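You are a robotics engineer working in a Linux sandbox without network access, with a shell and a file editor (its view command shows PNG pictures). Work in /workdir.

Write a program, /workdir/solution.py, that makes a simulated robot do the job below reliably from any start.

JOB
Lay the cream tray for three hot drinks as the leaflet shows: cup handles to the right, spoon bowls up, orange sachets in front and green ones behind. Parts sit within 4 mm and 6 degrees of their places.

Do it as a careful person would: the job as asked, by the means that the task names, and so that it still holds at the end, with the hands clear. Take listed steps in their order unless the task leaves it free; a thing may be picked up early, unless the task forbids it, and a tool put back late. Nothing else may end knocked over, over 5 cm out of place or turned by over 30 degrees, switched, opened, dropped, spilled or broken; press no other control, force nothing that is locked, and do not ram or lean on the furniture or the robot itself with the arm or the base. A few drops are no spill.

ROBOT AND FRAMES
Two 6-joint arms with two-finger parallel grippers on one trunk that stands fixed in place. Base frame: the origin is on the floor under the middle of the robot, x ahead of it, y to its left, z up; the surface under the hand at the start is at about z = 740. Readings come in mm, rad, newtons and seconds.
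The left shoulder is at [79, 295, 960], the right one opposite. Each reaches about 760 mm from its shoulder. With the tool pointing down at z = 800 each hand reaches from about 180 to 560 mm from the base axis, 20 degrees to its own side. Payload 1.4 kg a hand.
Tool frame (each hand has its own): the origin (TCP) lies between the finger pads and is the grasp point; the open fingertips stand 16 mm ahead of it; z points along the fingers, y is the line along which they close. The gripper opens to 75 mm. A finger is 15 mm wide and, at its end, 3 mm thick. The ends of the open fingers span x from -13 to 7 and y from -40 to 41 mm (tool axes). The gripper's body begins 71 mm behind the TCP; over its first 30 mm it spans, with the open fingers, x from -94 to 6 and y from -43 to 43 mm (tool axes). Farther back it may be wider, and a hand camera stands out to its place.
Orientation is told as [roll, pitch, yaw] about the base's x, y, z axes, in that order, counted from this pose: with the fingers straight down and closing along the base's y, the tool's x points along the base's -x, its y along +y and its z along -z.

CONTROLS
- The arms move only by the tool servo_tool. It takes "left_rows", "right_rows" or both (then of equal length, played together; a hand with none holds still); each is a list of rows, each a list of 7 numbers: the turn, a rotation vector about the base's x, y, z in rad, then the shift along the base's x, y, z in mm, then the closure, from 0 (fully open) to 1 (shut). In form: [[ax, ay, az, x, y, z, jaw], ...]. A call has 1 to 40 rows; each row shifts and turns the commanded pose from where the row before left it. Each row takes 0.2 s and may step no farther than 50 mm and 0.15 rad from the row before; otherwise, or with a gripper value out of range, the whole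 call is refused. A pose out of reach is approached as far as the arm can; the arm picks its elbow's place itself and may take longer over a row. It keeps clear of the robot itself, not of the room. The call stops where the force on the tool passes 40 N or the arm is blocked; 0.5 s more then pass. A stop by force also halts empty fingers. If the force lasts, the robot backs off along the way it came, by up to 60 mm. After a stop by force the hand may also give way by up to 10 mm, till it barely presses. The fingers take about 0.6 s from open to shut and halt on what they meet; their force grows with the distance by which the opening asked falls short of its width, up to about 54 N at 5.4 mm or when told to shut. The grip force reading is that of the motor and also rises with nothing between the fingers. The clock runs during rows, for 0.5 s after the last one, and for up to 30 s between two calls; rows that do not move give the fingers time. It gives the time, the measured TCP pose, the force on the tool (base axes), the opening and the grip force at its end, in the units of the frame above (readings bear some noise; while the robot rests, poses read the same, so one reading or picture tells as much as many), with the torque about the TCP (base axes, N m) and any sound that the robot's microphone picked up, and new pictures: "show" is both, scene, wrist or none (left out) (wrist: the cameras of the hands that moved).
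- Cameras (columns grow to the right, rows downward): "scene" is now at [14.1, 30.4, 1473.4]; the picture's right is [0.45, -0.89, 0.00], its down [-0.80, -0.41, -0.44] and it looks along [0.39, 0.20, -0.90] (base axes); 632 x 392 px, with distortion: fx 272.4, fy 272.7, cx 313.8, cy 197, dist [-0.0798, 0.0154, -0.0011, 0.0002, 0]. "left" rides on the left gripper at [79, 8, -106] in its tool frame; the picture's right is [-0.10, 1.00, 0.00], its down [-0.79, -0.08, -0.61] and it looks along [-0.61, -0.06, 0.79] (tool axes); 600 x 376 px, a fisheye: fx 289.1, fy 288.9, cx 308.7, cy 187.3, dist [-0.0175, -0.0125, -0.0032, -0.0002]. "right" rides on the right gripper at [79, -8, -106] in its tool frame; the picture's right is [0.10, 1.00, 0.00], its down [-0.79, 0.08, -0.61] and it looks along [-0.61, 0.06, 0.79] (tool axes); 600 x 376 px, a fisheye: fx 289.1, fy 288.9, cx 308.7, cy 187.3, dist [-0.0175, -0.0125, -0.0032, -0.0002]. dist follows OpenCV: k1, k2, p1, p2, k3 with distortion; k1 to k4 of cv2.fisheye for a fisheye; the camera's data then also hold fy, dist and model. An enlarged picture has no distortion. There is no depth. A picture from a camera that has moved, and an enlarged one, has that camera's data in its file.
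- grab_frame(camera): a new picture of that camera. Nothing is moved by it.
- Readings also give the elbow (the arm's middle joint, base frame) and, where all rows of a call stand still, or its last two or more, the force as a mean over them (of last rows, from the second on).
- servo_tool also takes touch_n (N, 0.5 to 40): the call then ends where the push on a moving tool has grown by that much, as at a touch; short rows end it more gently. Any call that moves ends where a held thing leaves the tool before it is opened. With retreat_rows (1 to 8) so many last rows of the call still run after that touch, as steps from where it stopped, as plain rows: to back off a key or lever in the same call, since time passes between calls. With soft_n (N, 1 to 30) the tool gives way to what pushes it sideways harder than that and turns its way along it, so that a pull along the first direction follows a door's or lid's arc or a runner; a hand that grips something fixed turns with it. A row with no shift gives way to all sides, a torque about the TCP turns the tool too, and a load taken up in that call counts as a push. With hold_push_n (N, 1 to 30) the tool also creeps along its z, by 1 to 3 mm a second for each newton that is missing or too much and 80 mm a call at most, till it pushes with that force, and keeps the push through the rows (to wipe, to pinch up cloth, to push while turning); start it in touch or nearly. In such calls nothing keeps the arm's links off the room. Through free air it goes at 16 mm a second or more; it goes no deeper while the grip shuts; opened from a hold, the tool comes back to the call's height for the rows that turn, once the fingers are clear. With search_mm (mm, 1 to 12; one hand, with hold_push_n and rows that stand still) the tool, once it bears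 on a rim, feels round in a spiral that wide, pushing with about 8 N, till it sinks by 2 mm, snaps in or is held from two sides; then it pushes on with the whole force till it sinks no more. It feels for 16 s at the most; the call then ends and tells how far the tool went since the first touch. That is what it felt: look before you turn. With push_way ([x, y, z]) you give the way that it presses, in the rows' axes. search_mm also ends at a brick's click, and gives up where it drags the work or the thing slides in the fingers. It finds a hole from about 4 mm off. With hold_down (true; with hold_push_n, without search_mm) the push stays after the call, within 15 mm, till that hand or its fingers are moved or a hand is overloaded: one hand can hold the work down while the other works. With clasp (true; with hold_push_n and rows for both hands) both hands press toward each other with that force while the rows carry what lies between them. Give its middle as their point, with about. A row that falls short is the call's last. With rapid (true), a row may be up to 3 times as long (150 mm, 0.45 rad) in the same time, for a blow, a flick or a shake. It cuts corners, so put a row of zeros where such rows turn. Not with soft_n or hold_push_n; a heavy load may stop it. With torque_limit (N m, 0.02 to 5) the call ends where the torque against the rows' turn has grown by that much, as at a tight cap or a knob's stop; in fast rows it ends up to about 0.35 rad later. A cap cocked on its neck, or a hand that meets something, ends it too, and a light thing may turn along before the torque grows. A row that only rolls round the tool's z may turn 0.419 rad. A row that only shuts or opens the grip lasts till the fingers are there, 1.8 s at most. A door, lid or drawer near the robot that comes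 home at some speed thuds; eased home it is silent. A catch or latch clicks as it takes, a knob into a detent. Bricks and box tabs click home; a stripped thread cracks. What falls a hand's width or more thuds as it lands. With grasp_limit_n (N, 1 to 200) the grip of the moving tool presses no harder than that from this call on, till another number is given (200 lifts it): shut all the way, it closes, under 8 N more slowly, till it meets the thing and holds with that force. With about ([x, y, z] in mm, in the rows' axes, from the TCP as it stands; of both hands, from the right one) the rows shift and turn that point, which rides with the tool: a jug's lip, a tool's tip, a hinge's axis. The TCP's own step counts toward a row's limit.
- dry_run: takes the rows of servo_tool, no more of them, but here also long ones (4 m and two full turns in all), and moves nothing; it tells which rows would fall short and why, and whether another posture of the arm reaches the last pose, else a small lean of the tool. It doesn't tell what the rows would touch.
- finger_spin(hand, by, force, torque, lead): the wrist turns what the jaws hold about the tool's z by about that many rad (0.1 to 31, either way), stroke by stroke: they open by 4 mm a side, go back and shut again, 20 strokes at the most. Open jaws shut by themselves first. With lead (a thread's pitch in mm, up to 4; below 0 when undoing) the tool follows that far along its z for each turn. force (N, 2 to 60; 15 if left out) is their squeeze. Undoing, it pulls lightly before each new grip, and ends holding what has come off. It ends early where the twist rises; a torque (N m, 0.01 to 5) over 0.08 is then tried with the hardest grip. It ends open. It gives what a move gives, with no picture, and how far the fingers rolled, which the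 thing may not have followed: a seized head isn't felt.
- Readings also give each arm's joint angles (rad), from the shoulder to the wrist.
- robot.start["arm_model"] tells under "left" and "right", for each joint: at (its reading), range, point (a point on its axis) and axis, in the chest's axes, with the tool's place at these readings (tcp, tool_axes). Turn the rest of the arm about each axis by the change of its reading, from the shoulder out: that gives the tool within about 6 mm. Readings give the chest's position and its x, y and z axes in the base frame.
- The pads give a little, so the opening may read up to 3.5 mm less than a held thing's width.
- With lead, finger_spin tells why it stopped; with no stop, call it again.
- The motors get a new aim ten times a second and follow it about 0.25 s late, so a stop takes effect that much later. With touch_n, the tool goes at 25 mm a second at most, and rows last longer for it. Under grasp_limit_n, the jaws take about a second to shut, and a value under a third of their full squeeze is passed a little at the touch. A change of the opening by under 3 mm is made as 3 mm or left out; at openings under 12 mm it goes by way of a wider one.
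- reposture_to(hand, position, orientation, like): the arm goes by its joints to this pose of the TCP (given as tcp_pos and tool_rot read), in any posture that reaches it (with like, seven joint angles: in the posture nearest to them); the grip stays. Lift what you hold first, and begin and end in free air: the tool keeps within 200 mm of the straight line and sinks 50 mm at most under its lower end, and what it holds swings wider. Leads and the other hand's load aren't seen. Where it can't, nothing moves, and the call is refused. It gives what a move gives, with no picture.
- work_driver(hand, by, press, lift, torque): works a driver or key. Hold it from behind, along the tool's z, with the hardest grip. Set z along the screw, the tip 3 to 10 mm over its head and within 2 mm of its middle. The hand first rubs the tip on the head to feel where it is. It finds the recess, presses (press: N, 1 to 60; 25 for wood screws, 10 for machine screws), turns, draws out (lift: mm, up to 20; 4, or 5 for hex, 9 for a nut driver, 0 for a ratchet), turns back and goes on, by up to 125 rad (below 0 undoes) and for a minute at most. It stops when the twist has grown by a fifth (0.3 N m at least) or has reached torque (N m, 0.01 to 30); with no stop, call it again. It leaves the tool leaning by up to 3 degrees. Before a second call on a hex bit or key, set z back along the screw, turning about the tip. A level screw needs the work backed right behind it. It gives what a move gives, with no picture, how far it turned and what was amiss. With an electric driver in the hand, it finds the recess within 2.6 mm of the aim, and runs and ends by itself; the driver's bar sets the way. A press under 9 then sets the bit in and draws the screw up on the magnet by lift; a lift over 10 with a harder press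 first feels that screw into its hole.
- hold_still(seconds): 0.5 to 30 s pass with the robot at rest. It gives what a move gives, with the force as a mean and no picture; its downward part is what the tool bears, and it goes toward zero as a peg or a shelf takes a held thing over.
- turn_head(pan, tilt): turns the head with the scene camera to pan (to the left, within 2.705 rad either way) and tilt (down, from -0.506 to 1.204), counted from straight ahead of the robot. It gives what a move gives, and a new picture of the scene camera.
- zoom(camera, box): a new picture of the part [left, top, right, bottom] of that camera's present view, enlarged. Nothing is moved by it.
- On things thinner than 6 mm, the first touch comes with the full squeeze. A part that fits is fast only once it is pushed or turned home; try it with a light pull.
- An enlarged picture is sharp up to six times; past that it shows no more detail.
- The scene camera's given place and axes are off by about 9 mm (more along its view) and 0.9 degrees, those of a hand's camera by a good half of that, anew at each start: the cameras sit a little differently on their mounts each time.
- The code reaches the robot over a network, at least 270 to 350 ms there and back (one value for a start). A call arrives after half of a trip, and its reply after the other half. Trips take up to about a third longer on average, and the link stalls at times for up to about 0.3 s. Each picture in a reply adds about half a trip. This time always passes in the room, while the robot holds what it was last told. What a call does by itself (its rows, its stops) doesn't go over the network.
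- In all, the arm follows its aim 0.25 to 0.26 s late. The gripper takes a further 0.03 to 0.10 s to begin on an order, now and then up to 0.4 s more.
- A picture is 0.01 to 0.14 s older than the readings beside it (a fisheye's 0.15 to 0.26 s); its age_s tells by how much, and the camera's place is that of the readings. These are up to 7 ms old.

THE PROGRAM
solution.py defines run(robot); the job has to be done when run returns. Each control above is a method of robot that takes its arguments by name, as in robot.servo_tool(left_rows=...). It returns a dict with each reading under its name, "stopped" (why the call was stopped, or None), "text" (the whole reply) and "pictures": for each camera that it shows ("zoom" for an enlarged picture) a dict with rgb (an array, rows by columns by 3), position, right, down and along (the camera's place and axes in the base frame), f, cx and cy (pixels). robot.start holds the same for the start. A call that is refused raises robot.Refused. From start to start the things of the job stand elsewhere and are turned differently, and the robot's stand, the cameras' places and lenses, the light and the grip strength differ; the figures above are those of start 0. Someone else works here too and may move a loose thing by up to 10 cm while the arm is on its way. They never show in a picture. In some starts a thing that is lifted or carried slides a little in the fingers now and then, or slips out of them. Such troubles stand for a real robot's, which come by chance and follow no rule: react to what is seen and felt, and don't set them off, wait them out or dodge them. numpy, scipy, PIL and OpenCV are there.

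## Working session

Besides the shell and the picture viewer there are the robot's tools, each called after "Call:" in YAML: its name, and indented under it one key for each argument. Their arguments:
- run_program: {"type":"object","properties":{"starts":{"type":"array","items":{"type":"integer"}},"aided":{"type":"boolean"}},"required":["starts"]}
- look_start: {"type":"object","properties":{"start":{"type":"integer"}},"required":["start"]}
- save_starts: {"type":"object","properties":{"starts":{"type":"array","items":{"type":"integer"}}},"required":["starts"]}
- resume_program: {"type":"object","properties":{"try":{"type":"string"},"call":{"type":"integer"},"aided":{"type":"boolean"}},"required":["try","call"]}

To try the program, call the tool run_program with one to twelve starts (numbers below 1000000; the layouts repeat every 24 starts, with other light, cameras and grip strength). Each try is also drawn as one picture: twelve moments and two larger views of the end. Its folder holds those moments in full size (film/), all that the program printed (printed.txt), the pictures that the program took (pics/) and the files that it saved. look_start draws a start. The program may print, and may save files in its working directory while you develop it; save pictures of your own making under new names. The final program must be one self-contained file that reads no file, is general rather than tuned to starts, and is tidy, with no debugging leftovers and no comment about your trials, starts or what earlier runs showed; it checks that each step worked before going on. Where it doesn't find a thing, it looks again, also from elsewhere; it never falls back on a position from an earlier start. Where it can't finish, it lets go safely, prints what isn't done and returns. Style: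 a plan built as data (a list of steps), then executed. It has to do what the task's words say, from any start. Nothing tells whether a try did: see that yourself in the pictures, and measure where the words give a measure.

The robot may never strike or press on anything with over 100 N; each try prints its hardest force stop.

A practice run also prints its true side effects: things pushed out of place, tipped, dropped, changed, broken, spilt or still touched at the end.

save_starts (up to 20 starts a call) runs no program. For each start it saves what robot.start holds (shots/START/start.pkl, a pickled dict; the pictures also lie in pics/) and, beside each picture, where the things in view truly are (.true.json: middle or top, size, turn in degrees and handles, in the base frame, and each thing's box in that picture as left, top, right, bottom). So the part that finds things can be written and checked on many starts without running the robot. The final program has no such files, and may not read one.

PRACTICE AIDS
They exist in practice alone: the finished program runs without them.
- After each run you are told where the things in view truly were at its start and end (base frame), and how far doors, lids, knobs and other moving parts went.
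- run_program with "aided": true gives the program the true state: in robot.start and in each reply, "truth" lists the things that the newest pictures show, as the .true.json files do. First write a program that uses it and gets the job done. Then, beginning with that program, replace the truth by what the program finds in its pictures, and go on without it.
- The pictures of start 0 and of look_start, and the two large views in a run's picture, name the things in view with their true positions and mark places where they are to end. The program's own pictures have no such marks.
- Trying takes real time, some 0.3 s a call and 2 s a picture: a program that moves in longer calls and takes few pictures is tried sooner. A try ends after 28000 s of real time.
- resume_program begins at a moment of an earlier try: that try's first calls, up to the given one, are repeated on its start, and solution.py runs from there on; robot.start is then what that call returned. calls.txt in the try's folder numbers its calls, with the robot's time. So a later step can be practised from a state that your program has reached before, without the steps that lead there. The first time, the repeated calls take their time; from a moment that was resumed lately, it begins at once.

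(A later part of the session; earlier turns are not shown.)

Call:
run_program:
  starts: [103,104,109,110,118,100,115,97,106,108,119,98]
  aided: true

```text
start 103: the program ran to its end; ended at 1932 s after 1108 calls; force stops 0; side effects: none; picture: runs/031_start103/film.png
truly, at the start (base frame, mm): cream guest tray middle [416.0, 301.0, 768.0], turned -91.0 degrees; red saucer middle [379.0, 788.0, 755.0], turned -156.0 degrees; red cup middle [359.0, 37.0, 775.0], turned 59.0 degrees; green saucer middle [484.0, 590.0, 759.0], turned -91.0 degrees; green cup middle [259.0, -86.0, 775.0], turned -16.0 degrees; blue saucer middle [264.0, 587.0, 759.0], turned -91.0 degrees; blue cup middle [260.0, 32.0, 775.0], turned 9.0 degrees; small mesh holder middle [550.0, 744.0, 785.0], turned -39.0 degrees; little spoon middle [435.0, -131.0, 814.0], turned -91.0 degrees; little spoon middle [477.0, -132.0, 814.0], turned -91.0 degrees; little spoon middle [519.0, -132.0, 814.0], turned -91.0 degrees; green sachet middle [491.0, -47.0, 794.0], turned -91.0 degrees; green sachet middle [464.0, 23.0, 794.0], turned -91.0 degrees; purple sachet middle [518.0, 23.0, 794.0], turned -91.0 degrees; purple sachet middle [464.0, -47.0, 794.0], turned -91.0 degrees; orange sachet middle [518.0, -47.0, 794.0], turned -91.0 degrees
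truly, at the end (base frame, mm): cream guest tray middle [416.0, 301.0, 768.0], turned -91.0 degrees; red saucer middle [379.0, 788.0, 755.0], turned -156.0 degrees; red cup middle [359.0, 37.0, 775.0], turned 59.0 degrees; green saucer middle [484.0, 590.0, 759.0], turned -91.0 degrees; green cup middle [259.0, -86.0, 775.0], turned -16.0 degrees; blue saucer middle [264.0, 587.0, 759.0], turned -91.0 degrees; blue cup middle [260.0, 32.0, 775.0], turned 9.0 degrees; small mesh holder middle [490.0, 451.0, 789.0], turned -91.0 degrees; little spoon middle [509.0, 452.0, 818.0], turned -93.0 degrees; little spoon middle [480.0, 435.0, 818.0], turned 148.0 degrees; little spoon middle [480.0, 468.0, 818.0], turned 31.0 degrees; green sachet middle [515.0, 355.0, 795.0], turned -91.0 degrees; green sachet middle [515.0, 286.0, 795.0], turned -91.0 degrees; purple sachet middle [488.0, 355.0, 795.0], turned -91.0 degrees; purple sachet middle [488.0, 286.0, 795.0], turned -91.0 degrees; orange sachet middle [461.0, 356.0, 795.0], turned -91.0 degrees
Not done: yellow lid on the yellow jar
Not done: blue saucer on the tray
Not done: green saucer on the tray
Not done: red saucer on the tray
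Not done: red cup on the red saucer
Not done: green cup on the green saucer
Not done: blue cup on the blue saucer
gsac 0.7/0.7; psac 0.6/1.0; osac 0.5/1.0; gsac 0.1/0.5; psac 0.2/0.6; osac 0.9/1.4; osac 0.2/0.7; <the holder slipped from the left hand>; <FOUND holder True>; hhol 0.4/0.8; sspo 2.1/2.0; sspo 0.6/1.2; <the spoon is not where it should be>; sspo 0.4/0.6; sspo 0.7/1.0; sspo 0.3/1.4; sspo 0.3/0.7; wjar 0.3/0.0; yjar 0.9/0.0; <the white lid slipped from the left hand>; <FOUND white lid True>; wlid 0.8/0.0; <there is no way to bring the yellow lid to its place>; <there is no way to bring the yellow lid to its place>; <there is no way to bring the yellow lid to its place> calls 1108 clock 1925.3

start 104: the program ran to its end; ended at 2090 s after 1165 calls; force stops 0; side effects: none; picture: runs/031_start104/film.png
truly, at the start (base frame, mm): cream guest tray middle [412.0, 152.0, 768.0], turned -90.0 degrees; red saucer middle [366.0, 695.0, 750.0], turned -51.0 degrees; red cup middle [359.0, -113.0, 775.0], turned 60.0 degrees; green saucer middle [453.0, 488.0, 759.0], turned 173.0 degrees; green cup middle [284.0, -245.0, 775.0], turned 50.0 degrees; blue saucer middle [257.0, 437.0, 759.0], turned -90.0 degrees; blue cup middle [260.0, -118.0, 775.0], turned 10.0 degrees; small mesh holder middle [651.0, 488.0, 776.0], turned 13.0 degrees; little spoon middle [437.0, -280.0, 814.0], turned -90.0 degrees; little spoon middle [479.0, -280.0, 814.0], turned -90.0 degrees; little spoon middle [521.0, -280.0, 814.0], turned -90.0 degrees; green sachet middle [491.0, -195.0, 794.0], turned -90.0 degrees; green sachet middle [464.0, -125.0, 794.0], turned -90.0 degrees; purple sachet middle [518.0, -125.0, 794.0], turned -90.0 degrees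; purple sachet middle [464.0, -195.0, 794.0], turned -90.0 degrees; orange sachet middle [518.0, -195.0, 794.0], turned -90.0 degrees
truly, at the end (base frame, mm): cream guest tray middle [412.0, 152.0, 768.0], turned -90.0 degrees; red saucer middle [366.0, 695.0, 750.0], turned -51.0 degrees; red cup middle [359.0, -113.0, 775.0], turned 60.0 degrees; green saucer middle [453.0, 488.0, 759.0], turned 173.0 degrees; green cup middle [284.0, -245.0, 775.0], turned 50.0 degrees; blue saucer middle [257.0, 437.0, 759.0], turned -90.0 degrees; blue cup middle [260.0, -118.0, 775.0], turned 10.0 degrees; small mesh holder middle [484.0, 300.0, 789.0], turned 30.0 degrees; little spoon middle [503.0, 298.0, 818.0], turned -90.0 degrees; little spoon middle [473.0, 317.0, 818.0], turned 29.0 degrees; little spoon middle [474.0, 283.0, 818.0], turned 151.0 degrees; green sachet middle [511.0, 207.0, 795.0], turned -90.0 degrees; green sachet middle [512.0, 138.0, 795.0], turned -90.0 degrees; purple sachet middle [485.0, 139.0, 795.0], turned -90.0 degrees; purple sachet middle [484.0, 209.0, 795.0], turned -90.0 degrees; orange sachet middle [457.0, 208.0, 795.0], turned -90.0 degrees
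Not done: yellow jar on the tray
Not done: white lid on the white jar
Not done: yellow lid on the yellow jar
Not done: blue saucer on the tray
Not done: green saucer on the tray
Not done: red saucer on the tray
Not done: red cup on the red saucer
Not done: green cup on the green saucer
Not done: blue cup on the blue saucer
gsac 0.3/0.5; psac 0.8/1.1; osac 0.6/1.1; gsac 1.0/1.6; gsac 0.6/0.4; psac 0.8/1.4; osac 1.1/1.6; osac 0.1/0.6; hhol 0.6/2.9; hhol 1.0/0.7; sspo 1.7/2.2; sspo 0.3/2.0; sspo 1.4/1.0; sspo 2.7/2.8; sspo 0.3/1.4; sspo 1.3/1.0; wjar 1.2/0.0; <the yellow jar slipped from the right hand>; <FOUND yellow jar False>; <there is no way to bring the yellow jar to its place>; <MOVED yellow jar >; <FOUND yellow jar False>; <there is no way to bring the yellow jar to its place>; <MOVED yellow jar >; <FOUND yellow jar False> calls 1165 clock 2070.8

start 109: the program ran to its end; ended at 3543 s after 2059 calls; force stops 0; side effects: none; picture: runs/031_start109/film.png
truly, at the start (base frame, mm): cream guest tray middle [470.0, 120.0, 768.0], turned -90.0 degrees; red saucer middle [410.0, 515.0, 759.0], turned -90.0 degrees; red cup middle [416.0, -145.0, 775.0], turned 60.0 degrees; green saucer middle [715.0, 418.0, 750.0], turned 171.0 degrees; green cup middle [316.0, -268.0, 775.0], turned -15.0 degrees; blue saucer middle [315.0, 405.0, 759.0], turned -90.0 degrees; blue cup middle [317.0, -150.0, 775.0], turned 10.0 degrees; small mesh holder middle [533.0, 592.0, 783.0], turned 5.0 degrees; little spoon middle [493.0, -312.0, 814.0], turned -90.0 degrees; little spoon middle [535.0, -312.0, 814.0], turned -90.0 degrees; little spoon middle [577.0, -312.0, 814.0], turned -90.0 degrees; green sachet middle [548.0, -227.0, 794.0],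 turned -90.0 degrees; green sachet middle [521.0, -157.0, 794.0], turned -90.0 degrees; purple sachet middle [575.0, -157.0, 794.0], turned -90.0 degrees; purple sachet middle [521.0, -227.0, 794.0], turned -90.0 degrees; orange sachet middle [575.0, -227.0, 794.0], turned -90.0 degrees
truly, at the end (base frame, mm): cream guest tray middle [468.0, 120.0, 768.0], turned -90.0 degrees; red saucer middle [406.0, 248.0, 763.0], turned -118.0 degrees; red cup middle [405.0, 235.0, 784.0], turned -90.0 degrees; green saucer middle [406.0, 120.0, 763.0], turned 127.0 degrees; green cup middle [407.0, 109.0, 784.0], turned -90.0 degrees; blue saucer middle [407.0, -8.0, 763.0], turned -88.0 degrees; blue cup middle [407.0, -20.0, 784.0], turned -87.0 degrees; small mesh holder middle [538.0, 269.0, 789.0], turned -86.0 degrees; little spoon middle [554.0, 270.0, 818.0], turned -87.0 degrees; little spoon middle [528.0, 252.0, 818.0], turned 153.0 degrees; little spoon middle [525.0, 286.0, 818.0], turned 33.0 degrees; green sachet middle [564.0, 177.0, 795.0], turned -90.0 degrees; green sachet middle [567.0, 107.0, 795.0], turned -90.0 degrees; purple sachet middle [540.0, 176.0, 795.0], turned -90.0 degrees; purple sachet middle [540.0, 106.0, 795.0], turned -90.0 degrees; orange sachet middle [513.0, 106.0, 795.0], turned -90.0 degrees
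Not done: spoon on the holder
gsac 0.3/0.1; psac 1.7/1.8; osac 0.7/0.8; gsac 0.8/1.3; gsac 3.2/3.9; gsac 3.2/3.9; psac 0.8/1.2; psac 2.6/3.0; osac 0.5/0.6; osac 0.1/0.9; <the holder is not where it should be>; <MOVED holder >; <FOUND holder True>; hhol 1.3/1.1; sspo 4.3/4.2; sspo 3.7/3.2; sspo 0.9/0.8; sspo 4.0/3.7; sspo 4.1/4.1; sspo 4.1/3.6; sspo 4.5/4.0; sspo 4.0/4.0; sspo 4.4/4.1; sspo 4.1/3.7; sspo 0.7/1.4; sspo 0.7/2.6; wjar 0.9/0.0; yjar 0.7/0.0; wlid 0.8/0.0; ylid 0.7/0.0; bsau 0.8/0.0; gsau 0.6/0.0; rsau 1.0/0.0; rcup 0.9/0.0; gcup 1.6/1.3; bcup 0.2/3.8 calls 2059 clock 3533.5

start 110: the program ran to its end; ended at 3521 s after 1889 calls; force stops 0; side effects: none; picture: runs/031_start110/film.png
truly, at the start (base frame, mm): cream guest tray middle [470.0, 141.0, 768.0], turned -90.0 degrees; red saucer middle [414.0, 591.0, 759.0], turned -174.0 degrees; red cup middle [415.0, -124.0, 775.0], turned 60.0 degrees; green saucer middle [535.0, 431.0, 759.0], turned -90.0 degrees; green cup middle [316.0, -247.0, 775.0], turned -15.0 degrees; blue saucer middle [315.0, 426.0, 759.0], turned -90.0 degrees; blue cup middle [316.0, -129.0, 775.0], turned 10.0 degrees; small mesh holder middle [664.0, 544.0, 776.0], turned 55.0 degrees; little spoon middle [493.0, -291.0, 814.0], turned -90.0 degrees; little spoon middle [535.0, -291.0, 814.0], turned -90.0 degrees; little spoon middle [577.0, -291.0, 814.0], turned -90.0 degrees; green sachet middle [547.0, -206.0, 794.0], turned -90.0 degrees; green sachet middle [520.0, -136.0, 794.0], turned -90.0 degrees; purple sachet middle [574.0, -136.0, 794.0], turned -90.0 degrees; purple sachet middle [520.0, -206.0, 794.0], turned -90.0 degrees; orange sachet middle [574.0, -206.0, 794.0], turned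 -90.0 degrees
truly, at the end (base frame, mm): cream guest tray middle [469.0, 141.0, 768.0], turned -90.0 degrees; red saucer middle [407.0, 269.0, 763.0], turned 156.0 degrees; red cup middle [408.0, 257.0, 784.0], turned -91.0 degrees; green saucer middle [407.0, 141.0, 763.0], turned -165.0 degrees; green cup middle [406.0, 130.0, 784.0], turned -90.0 degrees; blue saucer middle [407.0, 13.0, 763.0], turned -91.0 degrees; blue cup middle [407.0, 3.0, 784.0], turned -90.0 degrees; small mesh holder middle [543.0, 291.0, 789.0], turned 27.0 degrees; little spoon middle [531.0, 275.0, 818.0], turned 148.0 degrees; little spoon middle [533.0, 308.0, 818.0], turned 30.0 degrees; little spoon middle [563.0, 290.0, 818.0], turned -89.0 degrees; green sachet middle [568.0, 197.0, 795.0], turned -90.0 degrees; green sachet middle [568.0, 127.0, 795.0], turned -90.0 degrees; purple sachet middle [541.0, 196.0, 795.0], turned -90.0 degrees; purple sachet middle [541.0, 127.0, 795.0], turned -90.0 degrees; orange sachet middle [514.0, 196.0, 795.0], turned -90.0 degrees
gsac 0.2/0.3; psac 0.6/0.8; psac 0.5/0.6; osac 0.0/0.6; gsac 0.6/0.7; gsac 0.3/0.4; psac 0.8/1.0; psac 0.3/0.5; osac 0.8/1.0; osac 0.6/0.9; hhol 0.4/0.9; sspo 1.7/1.9; sspo 1.8/1.9; sspo 2.7/2.9; sspo 1.5/1.5; sspo 1.9/1.9; hhol 0.7/0.9; sspo 1.5/1.8; sspo 0.2/0.2; sspo 1.1/1.9; wjar 0.4/0.0; yjar 1.0/0.0; wlid 0.6/0.0; ylid 1.7/0.0; bsau 0.6/0.0; gsau 0.3/0.0; rsau 0.3/0.0; rcup 1.2/0.5; gcup 0.7/0.7; bcup 1.4/0.5 calls 1889 clock 3510.2

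start 118: the program ran to its end; ended at 1773 s after 966 calls; force stops 0; side effects: none; picture: runs/031_start118/film.png
truly, at the start (base frame, mm): cream guest tray middle [470.0, 133.0, 768.0], turned -90.0 degrees; red saucer middle [380.0, 605.0, 757.0], turned -128.0 degrees; red cup middle [415.0, -132.0, 775.0], turned 60.0 degrees; green saucer middle [536.0, 423.0, 759.0], turned -90.0 degrees; green cup middle [315.0, -255.0, 775.0], turned -15.0 degrees; blue saucer middle [374.0, 422.0, 759.0], turned -122.0 degrees; blue cup middle [316.0, -136.0, 775.0], turned 10.0 degrees; small mesh holder middle [625.0, 537.0, 783.0], turned 69.0 degrees; little spoon middle [492.0, -299.0, 814.0], turned -90.0 degrees; little spoon middle [534.0, -299.0, 814.0], turned -90.0 degrees; little spoon middle [576.0, -299.0, 814.0], turned -90.0 degrees; green sachet middle [547.0, -214.0, 794.0], turned -90.0 degrees; green sachet middle [520.0, -144.0, 794.0], turned -90.0 degrees; purple sachet middle [574.0, -144.0, 794.0], turned -90.0 degrees; purple sachet middle [520.0, -214.0, 794.0], turned -90.0 degrees; orange sachet middle [574.0, -214.0, 794.0], turned -90.0 degrees
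truly, at the end (base frame, mm): cream guest tray middle [470.0, 133.0, 768.0], turned -90.0 degrees; red saucer middle [380.0, 606.0, 757.0], turned -128.0 degrees; red cup middle [415.0, -132.0, 775.0], turned 60.0 degrees; green saucer middle [536.0, 423.0, 759.0], turned -90.0 degrees; green cup middle [315.0, -255.0, 775.0], turned -15.0 degrees; blue saucer middle [374.0, 422.0, 759.0], turned -122.0 degrees; blue cup middle [316.0, -136.0, 775.0], turned 10.0 degrees; small mesh holder middle [543.0, 280.0, 789.0], turned 28.0 degrees; little spoon middle [533.0, 264.0, 818.0], turned 148.0 degrees; little spoon middle [563.0, 280.0, 818.0], turned -90.0 degrees; little spoon middle [534.0, 298.0, 818.0], turned 28.0 degrees; green sachet middle [568.0, 187.0, 795.0], turned -90.0 degrees; green sachet middle [568.0, 119.0, 795.0], turned -90.0 degrees; purple sachet middle [541.0, 189.0, 795.0], turned -90.0 degrees; purple sachet middle [542.0, 119.0, 795.0], turned -90.0 degrees; orange sachet middle [514.0, 188.0, 795.0], turned -90.0 degrees
Not done: yellow jar on the tray
Not done: white lid on the white jar
Not done: yellow lid on the yellow jar
Not done: blue saucer on the tray
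Not done: green saucer on the tray
Not done: red saucer on the tray
Not done: red cup on the red saucer
Not done: green cup on the green saucer
Not done: blue cup on the blue saucer
gsac 0.3/0.2; psac 0.2/0.5; osac 0.7/0.8; gsac 0.4/0.6; gsac 0.9/0.6; psac 0.7/0.6; osac 0.8/0.8; osac 0.5/0.9; hhol 0.7/0.7; sspo 1.6/1.5; sspo 0.9/1.1; sspo 1.0/0.9; sspo 0.2/0.5; wjar 0.9/0.0; <the yellow jar is not where it should be>; <MOVED yellow jar >; <FOUND yellow jar True>; <there is no way to bring the yellow jar to its place>; <there is no way to bring the yellow jar to its place> calls 966 clock 1766.2

start 100: the program ran to its end; ended at 3169 s after 1706 calls; force stops 0; side effects: none; picture: runs/031_start100/film.png
truly, at the start (base frame, mm): cream guest tray middle [470.0, 170.0, 768.0], turned -90.0 degrees; red saucer middle [479.0, 497.0, 759.0], turned 33.0 degrees; red cup middle [416.0, -95.0, 775.0], turned 60.0 degrees; green saucer middle [650.0, 670.0, 750.0], turned -131.0 degrees; green cup middle [341.0, -207.0, 775.0], turned 0.0 degrees; blue saucer middle [300.0, 469.0, 759.0], turned -69.0 degrees; blue cup middle [317.0, -100.0, 775.0], turned 10.0 degrees; small mesh holder middle [712.0, 491.0, 776.0], turned -28.0 degrees; little spoon middle [493.0, -262.0, 814.0], turned -90.0 degrees; little spoon middle [535.0, -262.0, 814.0], turned -90.0 degrees; little spoon middle [577.0, -262.0, 814.0], turned -90.0 degrees; green sachet middle [548.0, -177.0, 794.0], turned -90.0 degrees; green sachet middle [521.0, -107.0, 794.0], turned -90.0 degrees; purple sachet middle [575.0, -107.0, 794.0], turned -90.0 degrees; purple sachet middle [521.0, -177.0, 794.0], turned -90.0 degrees; orange sachet middle [575.0, -177.0, 794.0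], turned -90.0 degrees
truly, at the end (base frame, mm): cream guest tray middle [470.0, 170.0, 768.0], turned -90.0 degrees; red saucer middle [408.0, 298.0, 763.0], turned 18.0 degrees; red cup middle [409.0, 286.0, 784.0], turned -90.0 degrees; green saucer middle [408.0, 170.0, 763.0], turned 172.0 degrees; green cup middle [406.0, 158.0, 784.0], turned -90.0 degrees; blue saucer middle [408.0, 42.0, 763.0], turned -84.0 degrees; blue cup middle [408.0, 30.0, 784.0], turned -91.0 degrees; small mesh holder middle [541.0, 319.0, 789.0], turned -87.0 degrees; little spoon middle [560.0, 320.0, 818.0], turned -88.0 degrees; little spoon middle [532.0, 302.0, 818.0], turned 152.0 degrees; little spoon middle [531.0, 335.0, 818.0], turned 31.0 degrees; green sachet middle [569.0, 226.0, 795.0], turned -90.0 degrees; green sachet middle [568.0, 156.0, 795.0], turned -90.0 degrees; purple sachet middle [541.0, 227.0, 795.0], turned -90.0 degrees; purple sachet middle [542.0, 156.0, 795.0], turned -90.0 degrees; orange sachet middle [515.0, 226.0, 795.0], turned -90.0 degrees
gsac 0.4/0.3; psac 0.8/0.9; osac 0.5/0.8; gsac 0.8/0.8; gsac 3.3/3.9; gsac 0.6/0.7; psac 0.9/0.9; psac 1.1/0.9; osac 1.0/0.9; osac 0.7/1.1; hhol 0.9/1.5; sspo 0.6/0.5; sspo 0.7/1.6; sspo 0.3/0.8; sspo 0.4/2.6; sspo 1.3/0.9; wjar 0.2/0.0; yjar 0.7/0.0; wlid 0.4/0.0; ylid 0.4/0.0; bsau 0.4/0.0; gsau 0.7/0.0; rsau 0.7/0.0; rcup 1.1/0.3; <MOVED blue cup >; <FOUND blue cup True>; <no free way for the left arm>; <no free way for the left arm>; gcup 0.3/0.5; gcup 1.7/3.6; bcup 0.2/1.7; gcup 1.1/0.6 calls 1706 clock 3158.6

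start 115: the program ran to its end; ended at 3096 s after 1720 calls; force stops 0; side effects: none; picture: runs/031_start115/film.png
truly, at the start (base frame, mm): cream guest tray middle [469.0, 240.0, 768.0], turned -89.0 degrees; red saucer middle [480.0, 780.0, 750.0], turned -91.0 degrees; red cup middle [417.0, -25.0, 775.0], turned 61.0 degrees; green saucer middle [502.0, 512.0, 759.0], turned 92.0 degrees; green cup middle [319.0, -149.0, 775.0], turned -14.0 degrees; blue saucer middle [311.0, 524.0, 759.0], turned -89.0 degrees; blue cup middle [318.0, -31.0, 775.0], turned 11.0 degrees; small mesh holder middle [700.0, 599.0, 776.0], turned -66.0 degrees; little spoon middle [496.0, -191.0, 814.0], turned -89.0 degrees; little spoon middle [538.0, -191.0, 814.0], turned -89.0 degrees; little spoon middle [580.0, -191.0, 814.0], turned -89.0 degrees; green sachet middle [550.0, -106.0, 794.0], turned -89.0 degrees; green sachet middle [522.0, -36.0, 794.0], turned -89.0 degrees; purple sachet middle [576.0, -36.0, 794.0], turned -89.0 degrees; purple sachet middle [523.0, -106.0, 794.0], turned -89.0 degrees; orange sachet middle [577.0, -106.0, 794.0], turned -89.0 degrees
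truly, at the end (base frame, mm): cream guest tray middle [468.0, 240.0, 768.0], turned -89.0 degrees; red saucer middle [405.0, 367.0, 763.0], turned -75.0 degrees; red cup middle [406.0, 354.0, 784.0], turned -89.0 degrees; green saucer middle [406.0, 240.0, 763.0], turned 17.0 degrees; green cup middle [405.0, 230.0, 784.0], turned -92.0 degrees; blue saucer middle [407.0, 112.0, 763.0], turned -118.0 degrees; blue cup middle [406.0, 100.0, 784.0], turned -89.0 degrees; small mesh holder middle [537.0, 390.0, 789.0], turned -91.0 degrees; little spoon middle [554.0, 390.0, 818.0], turned -89.0 degrees; little spoon middle [526.0, 374.0, 818.0], turned 150.0 degrees; little spoon middle [529.0, 407.0, 818.0], turned 28.0 degrees; green sachet middle [567.0, 298.0, 795.0], turned -90.0 degrees; green sachet middle [565.0, 227.0, 795.0], turned -89.0 degrees; purple sachet middle [537.0, 297.0, 795.0], turned -89.0 degrees; purple sachet middle [540.0, 228.0, 795.0], turned -90.0 degrees; orange sachet middle [510.0, 297.0, 795.0], turned -90.0 degrees
gsac 3.2/4.0; gsac 3.2/4.0; psac 2.7/3.2; osac 2.5/2.8; gsac 2.0/2.6; gsac 2.8/3.5; psac 2.8/2.9; psac 2.9/3.4; osac 0.6/0.5; osac 2.6/3.0; hhol 0.8/0.3; sspo 2.3/2.4; sspo 1.0/1.2; sspo 0.6/0.8; sspo 2.0/2.2; sspo 0.6/0.7; sspo 0.7/0.7; wjar 1.0/0.0; yjar 0.8/0.0; wlid 1.0/0.0; ylid 0.4/0.0; bsau 0.3/0.0; gsau 0.2/0.0; rsau 1.4/0.0; rcup 1.8/0.1; <the green cup is not where it should be>; <MOVED green cup >; <FOUND green cup True>; gcup 1.6/2.5; bcup 0.7/0.8 calls 1720 clock 3086.2

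start 97: the program ran to its end; ended at 2566 s after 1412 calls; force stops 0; side effects: none; picture: runs/031_start97/film.png
truly, at the start (base frame, mm): cream guest tray middle [466.0, 186.0, 768.0], turned -90.0 degrees; red saucer middle [413.0, 623.0, 759.0], turned 99.0 degrees; red cup middle [412.0, -79.0, 775.0], turned 60.0 degrees; green saucer middle [531.0, 476.0, 759.0], turned -90.0 degrees; green cup middle [313.0, -202.0, 775.0], turned -15.0 degrees; blue saucer middle [277.0, 480.0, 759.0], turned -3.0 degrees; blue cup middle [313.0, -84.0, 775.0], turned 10.0 degrees; small mesh holder middle [703.0, 494.0, 776.0], turned 71.0 degrees; little spoon middle [490.0, -246.0, 814.0], turned -90.0 degrees; little spoon middle [532.0, -246.0, 814.0], turned -90.0 degrees; little spoon middle [574.0, -246.0, 814.0], turned -90.0 degrees; green sachet middle [544.0, -161.0, 794.0], turned -90.0 degrees; green sachet middle [517.0, -91.0, 794.0], turned -90.0 degrees; purple sachet middle [571.0, -91.0, 794.0], turned -90.0 degrees; purple sachet middle [517.0, -161.0, 794.0], turned -90.0 degrees; orange sachet middle [571.0, -161.0, 794.0], turned -90.0 degrees
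truly, at the end (base frame, mm): cream guest tray middle [466.0, 186.0, 768.0], turned -90.0 degrees; red saucer middle [404.0, 314.0, 763.0], turned 69.0 degrees; red cup middle [405.0, 301.0, 784.0], turned -90.0 degrees; green saucer middle [405.0, 185.0, 764.0], turned -136.0 degrees; green cup middle [405.0, 175.0, 785.0], turned -91.0 degrees; blue saucer middle [404.0, 58.0, 763.0], turned -18.0 degrees; blue cup middle [404.0, 48.0, 784.0], turned -91.0 degrees; small mesh holder middle [538.0, 334.0, 789.0], turned 29.0 degrees; little spoon middle [528.0, 316.0, 818.0], turned 151.0 degrees; little spoon middle [555.0, 333.0, 818.0], turned -88.0 degrees; little spoon middle [529.0, 351.0, 818.0], turned 31.0 degrees; green sachet middle [563.0, 241.0, 795.0], turned -90.0 degrees; green sachet middle [565.0, 171.0, 795.0], turned -90.0 degrees; purple sachet middle [535.0, 242.0, 795.0], turned -90.0 degrees; purple sachet middle [538.0, 173.0, 795.0], turned -90.0 degrees; orange sachet middle [511.0, 241.0, 795.0], turned -90.0 degrees
gsac 0.4/0.4; psac 0.9/0.9; osac 0.2/0.5; gsac 0.6/0.7; gsac 2.8/3.5; psac 0.9/0.8; psac 2.9/3.3; osac 0.3/0.6; osac 2.5/2.7; hhol 1.0/0.5; sspo 0.6/0.6; sspo 2.4/2.2; sspo 0.4/0.6; sspo 1.5/1.5; wjar 1.1/0.0; yjar 1.0/0.0; wlid 0.7/0.0; ylid 1.1/0.0; bsau 1.0/0.0; gsau 1.8/0.0; rsau 1.2/0.0; rcup 0.9/0.3; gcup 1.6/1.6; bcup 1.6/1.2 calls 1412 clock 2556.6

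start 106: the program ran to its end; ended at 2676 s after 1520 calls; force stops 0; side effects: none; picture: runs/031_start106/film.png
truly, at the start (base frame, mm): cream guest tray middle [470.0, 170.0, 768.0], turned -90.0 degrees; red saucer middle [428.0, 639.0, 757.0], turned 84.0 degrees; red cup middle [416.0, -95.0, 775.0], turned 60.0 degrees; green saucer middle [535.0, 460.0, 759.0], turned -90.0 degrees; green cup middle [317.0, -218.0, 775.0], turned -15.0 degrees; blue saucer middle [315.0, 455.0, 759.0], turned -90.0 degrees; blue cup middle [317.0, -100.0, 775.0], turned 10.0 degrees; small mesh holder middle [721.0, 486.0, 776.0], turned -98.0 degrees; little spoon middle [494.0, -262.0, 814.0], turned -90.0 degrees; little spoon middle [536.0, -262.0, 814.0], turned -90.0 degrees; little spoon middle [578.0, -262.0, 814.0], turned -90.0 degrees; green sachet middle [548.0, -177.0, 794.0], turned -90.0 degrees; green sachet middle [521.0, -107.0, 794.0], turned -90.0 degrees; purple sachet middle [575.0, -107.0, 794.0], turned -90.0 degrees; purple sachet middle [521.0, -177.0, 794.0], turned -90.0 degrees; orange sachet middle [575.0, -177.0, 794.0], turned -90.0 degrees
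truly, at the end (base frame, mm): cream guest tray middle [470.0, 170.0, 768.0], turned -90.0 degrees; red saucer middle [408.0, 298.0, 763.0], turned 23.0 degrees; red cup middle [408.0, 286.0, 784.0], turned -92.0 degrees; green saucer middle [408.0, 170.0, 763.0], turned -166.0 degrees; green cup middle [408.0, 159.0, 784.0], turned -88.0 degrees; blue saucer middle [408.0, 43.0, 763.0], turned -106.0 degrees; blue cup middle [409.0, 31.0, 784.0], turned -90.0 degrees; small mesh holder middle [544.0, 319.0, 789.0], turned -91.0 degrees; little spoon middle [564.0, 318.0, 818.0], turned -88.0 degrees; little spoon middle [533.0, 302.0, 818.0], turned 148.0 degrees; little spoon middle [534.0, 336.0, 818.0], turned 29.0 degrees; green sachet middle [569.0, 226.0, 795.0], turned -90.0 degrees; green sachet middle [568.0, 156.0, 795.0], turned -90.0 degrees; purple sachet middle [541.0, 156.0, 795.0], turned -90.0 degrees; purple sachet middle [541.0, 227.0, 795.0], turned -90.0 degrees; orange sachet middle [514.0, 226.0, 795.0], turned -90.0 degrees
gsac 0.3/0.1; psac 0.2/0.4; osac 0.5/0.7; gsac 0.9/0.9; gsac 0.5/0.6; psac 0.9/0.7; osac 1.1/1.0; osac 0.3/0.7; hhol 0.8/0.3; sspo 1.4/1.4; sspo 1.6/1.5; sspo 0.5/0.4; sspo 2.4/2.1; sspo 1.5/1.6; wjar 0.5/0.0; yjar 0.5/0.0; wlid 0.6/0.0; ylid 0.2/0.0; bsau 0.6/0.0; gsau 0.2/0.0; rsau 0.4/0.0; rcup 0.1/1.4; gcup 0.4/1.2; bcup 1.3/0.1 calls 1520 clock 2666.9

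start 108: the program ran to its end; ended at 3293 s after 1845 calls; force stops 0; side effects: none; picture: runs/031_start108/film.png
truly, at the start (base frame, mm): cream guest tray middle [470.0, 170.0, 768.0], turned -90.0 degrees; red saucer middle [432.0, 674.0, 750.0], turned -14.0 degrees; red cup middle [416.0, -95.0, 775.0], turned 60.0 degrees; green saucer middle [708.0, 490.0, 750.0], turned -84.0 degrees; green cup middle [330.0, -225.0, 775.0], turned -36.0 degrees; blue saucer middle [364.0, 454.0, 759.0], turned 68.0 degrees; blue cup middle [317.0, -100.0, 775.0], turned 10.0 degrees; small mesh holder middle [620.0, 695.0, 776.0], turned 16.0 degrees; little spoon middle [493.0, -262.0, 814.0], turned -90.0 degrees; little spoon middle [535.0, -262.0, 814.0], turned -90.0 degrees; little spoon middle [577.0, -262.0, 814.0], turned -90.0 degrees; green sachet middle [548.0, -177.0, 794.0], turned -90.0 degrees; green sachet middle [521.0, -107.0, 794.0], turned -90.0 degrees; purple sachet middle [575.0, -107.0, 794.0], turned -90.0 degrees; purple sachet middle [521.0, -177.0, 794.0], turned -90.0 degrees; orange sachet middle [575.0, -177.0, 794.0], turned -90.0 degrees
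truly, at the end (base frame, mm): cream guest tray middle [470.0, 170.0, 768.0], turned -90.0 degrees; red saucer middle [407.0, 298.0, 763.0], turned -28.0 degrees; red cup middle [409.0, 285.0, 784.0], turned -90.0 degrees; green saucer middle [407.0, 169.0, 763.0], turned -144.0 degrees; green cup middle [408.0, 158.0, 784.0], turned -86.0 degrees; blue saucer middle [408.0, 42.0, 763.0], turned 66.0 degrees; blue cup middle [409.0, 32.0, 784.0], turned -92.0 degrees; small mesh holder middle [543.0, 320.0, 789.0], turned 25.0 degrees; little spoon middle [562.0, 319.0, 818.0], turned -88.0 degrees; little spoon middle [532.0, 303.0, 818.0], turned 146.0 degrees; little spoon middle [535.0, 337.0, 818.0], turned 28.0 degrees; green sachet middle [569.0, 225.0, 795.0], turned -90.0 degrees; green sachet middle [569.0, 156.0, 795.0], turned -90.0 degrees; purple sachet middle [542.0, 226.0, 795.0], turned -90.0 degrees; purple sachet middle [541.0, 156.0, 795.0], turned -90.0 degrees; orange sachet middle [515.0, 226.0, 795.0], turned -90.0 degrees
gsac 0.8/1.6; psac 0.1/0.5; osac 1.0/0.9; gsac 0.3/0.7; gsac 0.9/0.7; psac 0.6/1.5; psac 0.7/1.0; osac 0.9/1.1; osac 0.6/0.8; hhol 1.5/0.5; sspo 1.7/1.5; sspo 2.4/2.3; <MOVED spoon >; <FOUND spoon True>; sspo 0.9/1.1; <the left arm stopped: row 1 (row 1: the arm can't take that pose from this posture; short by 0.0 mm and 0.087 rad)>; sspo 2.6/2.1; sspo 1.3/1.6; sspo 2.7/2.6; sspo 0.7/0.7; sspo 1.4/2.7; wjar 1.3/0.0; yjar 0.9/0.0; wlid 0.9/0.0; ylid 1.1/0.0; bsau 0.9/0.0; gsau 1.3/0.0; rsau 0.5/0.0; rcup 1.9/0.1; gcup 0.3/3.7; bcup 1.9/1.6 calls 1845 clock 3283.0

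start 119: the program ran to its end; ended at 2752 s after 1482 calls; force stops 0; side effects: none; picture: runs/031_start119/film.png
truly, at the start (base frame, mm): cream guest tray middle [470.0, 220.0, 768.0], turned -90.0 degrees; red saucer middle [410.0, 615.0, 759.0], turned -90.0 degrees; red cup middle [416.0, -45.0, 775.0], turned 60.0 degrees; green saucer middle [578.0, 554.0, 759.0], turned 57.0 degrees; green cup middle [287.0, -181.0, 775.0], turned -94.0 degrees; blue saucer middle [315.0, 505.0, 759.0], turned -90.0 degrees; blue cup middle [317.0, -50.0, 775.0], turned 10.0 degrees; small mesh holder middle [473.0, 733.0, 776.0], turned -7.0 degrees; little spoon middle [493.0, -212.0, 814.0], turned -90.0 degrees; little spoon middle [535.0, -212.0, 814.0], turned -90.0 degrees; little spoon middle [577.0, -212.0, 814.0], turned -90.0 degrees; green sachet middle [548.0, -127.0, 794.0], turned -90.0 degrees; green sachet middle [521.0, -57.0, 794.0], turned -90.0 degrees; purple sachet middle [575.0, -57.0, 794.0], turned -90.0 degrees; purple sachet middle [521.0, -127.0, 794.0], turned -90.0 degrees; orange sachet middle [575.0, -127.0, 794.0], turned -90.0 degrees
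truly, at the end (base frame, mm): cream guest tray middle [468.0, 221.0, 768.0], turned -90.0 degrees; red saucer middle [405.0, 348.0, 763.0], turned -118.0 degrees; red cup middle [406.0, 335.0, 784.0], turned -90.0 degrees; green saucer middle [406.0, 220.0, 763.0], turned -3.0 degrees; green cup middle [406.0, 209.0, 784.0], turned -90.0 degrees; blue saucer middle [407.0, 93.0, 763.0], turned -106.0 degrees; blue cup middle [405.0, 81.0, 784.0], turned -90.0 degrees; small mesh holder middle [540.0, 370.0, 789.0], turned -91.0 degrees; little spoon middle [560.0, 370.0, 818.0], turned -92.0 degrees; little spoon middle [528.0, 354.0, 818.0], turned 150.0 degrees; little spoon middle [530.0, 387.0, 818.0], turned 29.0 degrees; green sachet middle [567.0, 278.0, 795.0], turned -90.0 degrees; green sachet middle [568.0, 206.0, 795.0], turned -90.0 degrees; purple sachet middle [537.0, 276.0, 795.0], turned -89.0 degrees; purple sachet middle [540.0, 206.0, 795.0], turned -90.0 degrees; orange sachet middle [513.0, 276.0, 795.0], turned -90.0 degrees
gsac 1.0/0.7; psac 0.5/1.0; osac 0.4/1.1; gsac 1.1/1.2; gsac 0.6/0.6; psac 2.6/3.2; osac 0.9/0.8; osac 0.4/0.9; hhol 1.3/1.9; sspo 0.7/1.6; sspo 2.5/2.4; sspo 0.6/0.5; wjar 0.2/0.0; yjar 0.8/0.0; wlid 0.7/0.0; ylid 0.6/0.0; bsau 0.4/0.0; gsau 0.5/0.0; rsau 1.1/0.0; rcup 1.1/0.1; gcup 1.3/0.6; gcup 0.7/0.2; gcup 0.6/0.4; bcup 1.2/0.2 calls 1482 clock 2741.0

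start 98: the program ran to its end; ended at 3031 s after 1710 calls; force stops 0; side effects: none; picture: runs/031_start98/film.png
truly, at the start (base frame, mm): cream guest tray middle [420.0, 220.0, 768.0], turned -90.0 degrees; red saucer middle [360.0, 615.0, 759.0], turned -90.0 degrees; red cup middle [366.0, -45.0, 775.0], turned 60.0 degrees; green saucer middle [551.0, 527.0, 759.0], turned -91.0 degrees; green cup middle [279.0, -177.0, 775.0], turned -128.0 degrees; blue saucer middle [265.0, 505.0, 759.0], turned -90.0 degrees; blue cup middle [267.0, -50.0, 775.0], turned 10.0 degrees; small mesh holder middle [494.0, 659.0, 785.0], turned 171.0 degrees; little spoon middle [443.0, -212.0, 814.0], turned -90.0 degrees; little spoon middle [485.0, -212.0, 814.0], turned -90.0 degrees; little spoon middle [527.0, -212.0, 814.0], turned -90.0 degrees; green sachet middle [498.0, -127.0, 794.0], turned -90.0 degrees; green sachet middle [471.0, -57.0, 794.0], turned -90.0 degrees; purple sachet middle [525.0, -57.0, 794.0], turned -90.0 degrees; purple sachet middle [471.0, -127.0, 794.0], turned -90.0 degrees; orange sachet middle [525.0, -127.0, 794.0], turned -90.0 degrees
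truly, at the end (base frame, mm): cream guest tray middle [420.0, 220.0, 768.0], turned -90.0 degrees; red saucer middle [358.0, 347.0, 763.0], turned -179.0 degrees; red cup middle [359.0, 334.0, 784.0], turned -90.0 degrees; green saucer middle [358.0, 220.0, 763.0], turned -153.0 degrees; green cup middle [357.0, 207.0, 784.0], turned -91.0 degrees; blue saucer middle [358.0, 92.0, 763.0], turned -121.0 degrees; blue cup middle [358.0, 82.0, 784.0], turned -89.0 degrees; small mesh holder middle [494.0, 368.0, 789.0], turned 150.0 degrees; little spoon middle [516.0, 368.0, 818.0], turned -90.0 degrees; little spoon middle [483.0, 351.0, 818.0], turned 149.0 degrees; little spoon middle [484.0, 386.0, 818.0], turned 30.0 degrees; green sachet middle [520.0, 277.0, 795.0], turned -90.0 degrees; green sachet middle [519.0, 206.0, 795.0], turned -90.0 degrees; purple sachet middle [492.0, 277.0, 795.0], turned -90.0 degrees; purple sachet middle [492.0, 205.0, 795.0], turned -90.0 degrees; orange sachet middle [465.0, 276.0, 795.0], turned -90.0 degrees
gsac 0.1/0.5; psac 0.2/0.3; osac 0.4/0.7; gsac 1.4/1.2; psac 1.2/1.7; osac 1.2/1.4; osac 0.7/0.8; hhol 0.7/0.1; sspo 0.6/0.6; sspo 0.4/0.7; sspo 0.2/0.2; sspo 1.1/3.3; sspo 1.7/1.4; sspo 3.9/3.5; sspo 0.5/0.8; sspo 0.4/0.4; sspo 0.1/0.1; sspo 0.8/1.1; sspo 3.8/3.1; wjar 0.2/0.0; yjar 0.6/0.0; wlid 0.9/0.0; ylid 0.9/0.0; bsau 0.5/0.0; gsau 0.7/0.0; rsau 1.5/0.0; rcup 1.0/0.5; gcup 1.1/0.6; bcup 1.2/1.3 calls 1710 clock 3021.4
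```

```bash
cd /workdir; tail -22 runs/031_start103/log.txt | cut -c1-230; echo; grep -A32 '===== yellow jar 1' runs/031_start104/log.txt | cut -c1-200; echo;  grep -A32 '===== yellow jar 1' runs/031_start118/log.txt | cut -c1-200; python3 - <<'EOF'
from PIL import Image
import glob
ims=[]
for s in (103,104,118):
    f=sorted(glob.glob(f'/workdir/runs/031_start{s}/film/*'))
    print(f[-3:])
EOF
```

```text
L167 c1078 cam[-0.4 0.6 0.1 0.0 0.0 0.1] wjar 0.85/87 [0.0 -0.0 0.0 0.0 0.0 0.0] wlid 0.92/92 [-0.2 -0.0 -0.1 -0.0 -0.3 -0.0] tray 0.91/581
  lower 35.0 [ 2.8 -4.0 -0.9 -0.7 -0.2  0.6] [-2.2  0.0 -0.6]
L168 c1084 cam[0.1 0.0 0.1 -0.0 -0.0 -0.0] wlid 0.98/91 [0.2 0.0 -0.1 0.1 -0.1 0.0] tray 0.93/575
  lower 13.7 [ 0.0  0.9 -1.1 -0.2  0.2 -0.1] [-0.4  0.5  0.8]
  at rim [-0.0  0.5 -0.3 -0.2  0.1 -0.2]
L169 c1090 cam[-0.2 -0.4 0.2 -0.0 0.0 0.0] wlid 0.98/51 [-0.3 -0.0 0.1 0.0 0.0 0.0] tray 0.95/264
  lower 0 [ 0.4  0.4  0.4 -0.0  0.1 -0.2] [-1.6 -0.3  1.1]
  released 24.0
L170 c1098 cam[0.2 -0.0 -0.0 -0.0 -0.0 0.0] wlid 0.89/115 [-0.1 -0.3 0.2 0.1 0.6 0.0] tray 0.92/627
placed white lid 0.8/0.0 mine 75.1 -93.3 63.5 30.2 0.0 
measure L171 white jar 0.50/5 #0 0.50 mine 75.4 -92.6 29.4 -105.2 0.0 
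measure L171 white lid 0.98/64 #0 0.98 mine 74.9 -93.4 63.5 30.2 0.0 
doubts ylid 0.00/0 wjar 0.40/5
===== yellow lid 1 call 1102 clock 1925.3 cpu 136
TROUBLE again Trouble('there is no way to bring the yellow lid to its place') call 1102 attempt:2367 carry_out:2345 next_move:2337
doubts ylid 0.00/0 wjar 0.40/5
===== yellow lid 5 call 1104 clock 1925.3 cpu 137
TROUBLE again Trouble('there is no way to bring the yellow lid to its place') call 1104 attempt:2367 carry_out:2345 next_move:2337
doubts ylid 0.00/0 wjar 0.40/5
===== yellow lid 9 call 1106 clock 1925.3 cpu 137
TROUBLE again Trouble('there is no way to bring the yellow lid to its place') call 1106 attempt:2367 carry_out:2345 next_move:2337
doubts ylid 0.00/0 wjar 0.40/5

===== yellow jar 1 call 1103 clock 1980.2 cpu 147
route yellow jar 0.8 right True False
L181 c1107 cam[-0.3 -0.1 -0.0 -0.0 -0.0 0.0] yjar 0.81/219 [0.2 -0.3 -0.3 0.0 0.0 0.0] tray 0.50/12
L182 c1109 cam[-0.1 -0.4 -0.0 0.0 -0.0 0.0] yjar 0.85/116 [0.0 0.3 0.1 -0.0 0.0 -0.0] tray 0.20/7
  approach [1.1 0.4 1.1 0.3 0.0 0.3]
L183 c1118 cam[-0.1 0.5 -0.0 0.0 -0.0 0.0] yjar 0.78/118 [0.0 -0.4 0.1 0.0 0.0 -0.0] tray 0.00/0
  at [ 0.1 -0.6  0.4 -0.2 -0.0 -0.1] [-1.2  0.7  1.5]
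  width 53.6
L184! c1125 cam[-0.1 -0.1 0.0 0.0 -0.0 0.0] yjar 0.71/106 [-1.6 0.1 1.3 0.2 -0.5 -0.1] tray 0.00/5
  put cost 0.5 [0.5]
  SOUND 1126 heard: thud
TROUBLE Trouble('the yellow jar slipped from the right hand') call 1126 carry_out:2352 put:2094 travel:1924 swing:356 follow:351 play_rows:329 check_grip:315
doubts
sighting yellow jar [ 474.7 -328.5  746.0] 0 0.32
sighting yellow jar [ 478.7 -320.5  744.0] 0 0.32
sighting yellow jar [332.0 648.0 746.0] 0 0.31
sighting yellow jar [488.0 564.0 744.0] 0 0.22
sighting yellow jar [ 484.0 -328.0  744.0] 0 0.43
FOUND yellow jar False [    0.0     0.0 -3000.0] 0.0 [ 490.7 -348.5  901.5]
sighting yellow jar [ 474.0 -330.0  746.0] 0 0.35
sighting yellow jar [ 490.0 -330.0  744.0] 0 0.35
sighting yellow jar [ 250.0 -282.0  746.0] 0 0.46
sighting yellow jar [ 470.0 -330.0  746.0] 0 0.44
sighting yellow jar [ 258.0 -282.0  744.0] 0 0.37
sighting yellow jar [ 478.0 -324.0  746.0] 0 0.47
sighting yellow jar [ 478.0 -320.0  744.0] 0 0.44
sighting yellow jar [ 478.0 -300.0  744.0] 0 0.76
===== yellow jar 2 call 1149 clock 2070.8 cpu 160
TROUBLE again Trouble('there is no way to bring the yellow jar to its place') call 1149 attempt:2367 carry_out:2345 next_move:2337
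doubts yjar 0.40/43 yjar 0.49/43
MOVED yellow jar 0.49
sighting yellow jar [ 476.4 -329.9  746.0] 0 0.31
sighting yellow jar [ 480.4 -321.9  744.0] 0 0.32

===== yellow jar 1 call 946 clock 1737.3 cpu 126
route yellow jar 7.1 right True False
L152! c950 cam[-0.0 0.4 0.5 0.0 0.0 0.0] yjar 0.12/221 [-0.1 0.1 -0.0 -0.0 -0.0 0.0] tray 0.86/200
TROUBLE Trouble('the yellow jar is not where it should be') call 950 carry_out:2350 pick:2017 approach:1989 watch:1978
doubts gcup 0.60/129 yjar 0.15/120 yjar 0.07/120
MOVED yellow jar 0.08
sighting yellow jar [ 694.1 -126.4  746.0] 0 0.85
FOUND yellow jar True [ 701.2 -127.1  739.8] 0.0 [ 654.1 -146.4  739.4]
doubts
===== yellow jar 2 call 962 clock 1766.2 cpu 129
TROUBLE again Trouble('there is no way to bring the yellow jar to its place') call 962 attempt:2367 carry_out:2345 next_move:2337
doubts
===== yellow jar 6 call 964 clock 1766.2 cpu 130
TROUBLE again Trouble('there is no way to bring the yellow jar to its place') call 964 attempt:2367 carry_out:2345 next_move:2337
doubts
['/workdir/runs/031_start103/film/09_1332s.png', '/workdir/runs/031_start103/film/10_1641s.png', '/workdir/runs/031_start103/film/11_1932s.png']
['/workdir/runs/031_start104/film/09_1309s.png', '/workdir/runs/031_start104/film/10_1709s.png', '/workdir/runs/031_start104/film/11_2090s.png']
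['/workdir/runs/031_start118/film/09_1202s.png', '/workdir/runs/031_start118/film/10_1485s.png', '/workdir/runs/031_start118/film/11_1773s.png']
```

```bash
cd /workdir; grep -n -B3 -A14 'white lid slipped' runs/031_start103/log.txt | cut -c1-200; grep -n 'ylid' runs/031_start103/log.txt | cut -c1-150| tail -8; python3 - <<'EOF'
from PIL import Image
import glob
ims=[Image.open(sorted(glob.glob(f'/workdir/runs/031_start{s}/film/*'))[-1]) for s in (103,104,118)]
print([i.size for i in ims])
w,h=ims[0].size
M=Image.new('RGB',(2*w,2*h))
for k,i in enumerate(ims): M.paste(i,(k%2*w,k//2*h))
M.thumbnail((1500,1500));M.save('/workdir/m.png')
EOF
```

```text
413-L162! c1042 cam[-0.0 0.0 -0.1 -0.0 0.0 0.0] wlid 0.00/0 [0.0 0.0 0.0 0.0 -0.0 0.0] tray 0.95/186
414-  at [0.3 0.0 0.8 0.2 0.3 0.4] [-0.9  0.5  0.8]
415-  width 14.8
416:TROUBLE Trouble('the white lid slipped from the left hand') call 1046 carry_out:2350 pick:2023 creep:374 follow:351 play_rows:329 check_grip:315
417-doubts ylid 0.00/0
418-sighting white lid [224.0 353.9 746.0] 0 1.0
419-FOUND white lid True [223.0 352.8 746.3] 0.0 [219.9 349.9 777.4]
420-===== white lid 2 call 1058 clock 1853.8 cpu 132
421-route white lid 0.2 left True False
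422-L163 c1061 cam[0.6 0.6 -0.0 0.0 0.0 0.1] wlid 0.97/96 [-1.2 -1.8 3.9 -0.1 0.0 0.0] tray 0.91/487
423-L164 c1063 cam[-0.3 -0.3 -0.2 0.0 0.1 -0.1] wlid 0.89/56 [0.0 0.0 0.0 -0.0 -0.0 0.0] tray 0.92/274
424-  approach [ 0.4 -0.2 -0.3 -0.1  0.2 -0.2]
425-L165 c1069 cam[0.1 -0.2 -0.1 -0.0 0.1 -0.0] wlid 0.94/53 [-0.1 0.0 -0.1 -0.0 0.0 -0.0] tray 0.84/207
426-  at [-0.0  0.5  0.1 -0.2  0.2 -0.3] [ 0.1 -0.6  1.2]
427-  width 15.0
428-L166 c1075 cam[0.3 0.0 0.0 -0.0 0.0 0.0] wlid 0.96/51 [-0.1 0.0 -0.3 0.0 -0.2 0.0] tray 0.82/292
429-  put cost 0.08 [0.1]
430-L167 c1078 cam[-0.4 0.6 0.1 0.0 0.0 0.1] wjar 0.85/87 [0.0 -0.0 0.0 0.0 0.0 0.0] wlid 0.92/92 [-0.2 -0.0 -0.1 -0.0 -0.3 -0.0] tray 0.91/581
363:doubts ylid 0.00/0
385:doubts ylid 0.00/0
407:doubts ylid 0.00/0
417:doubts ylid 0.00/0
442:doubts ylid 0.00/0 wjar 0.40/5
445:doubts ylid 0.00/0 wjar 0.40/5
448:doubts ylid 0.00/0 wjar 0.40/5
451:doubts ylid 0.00/0 wjar 0.40/5
[(640, 400), (640, 400), (640, 400)]
```

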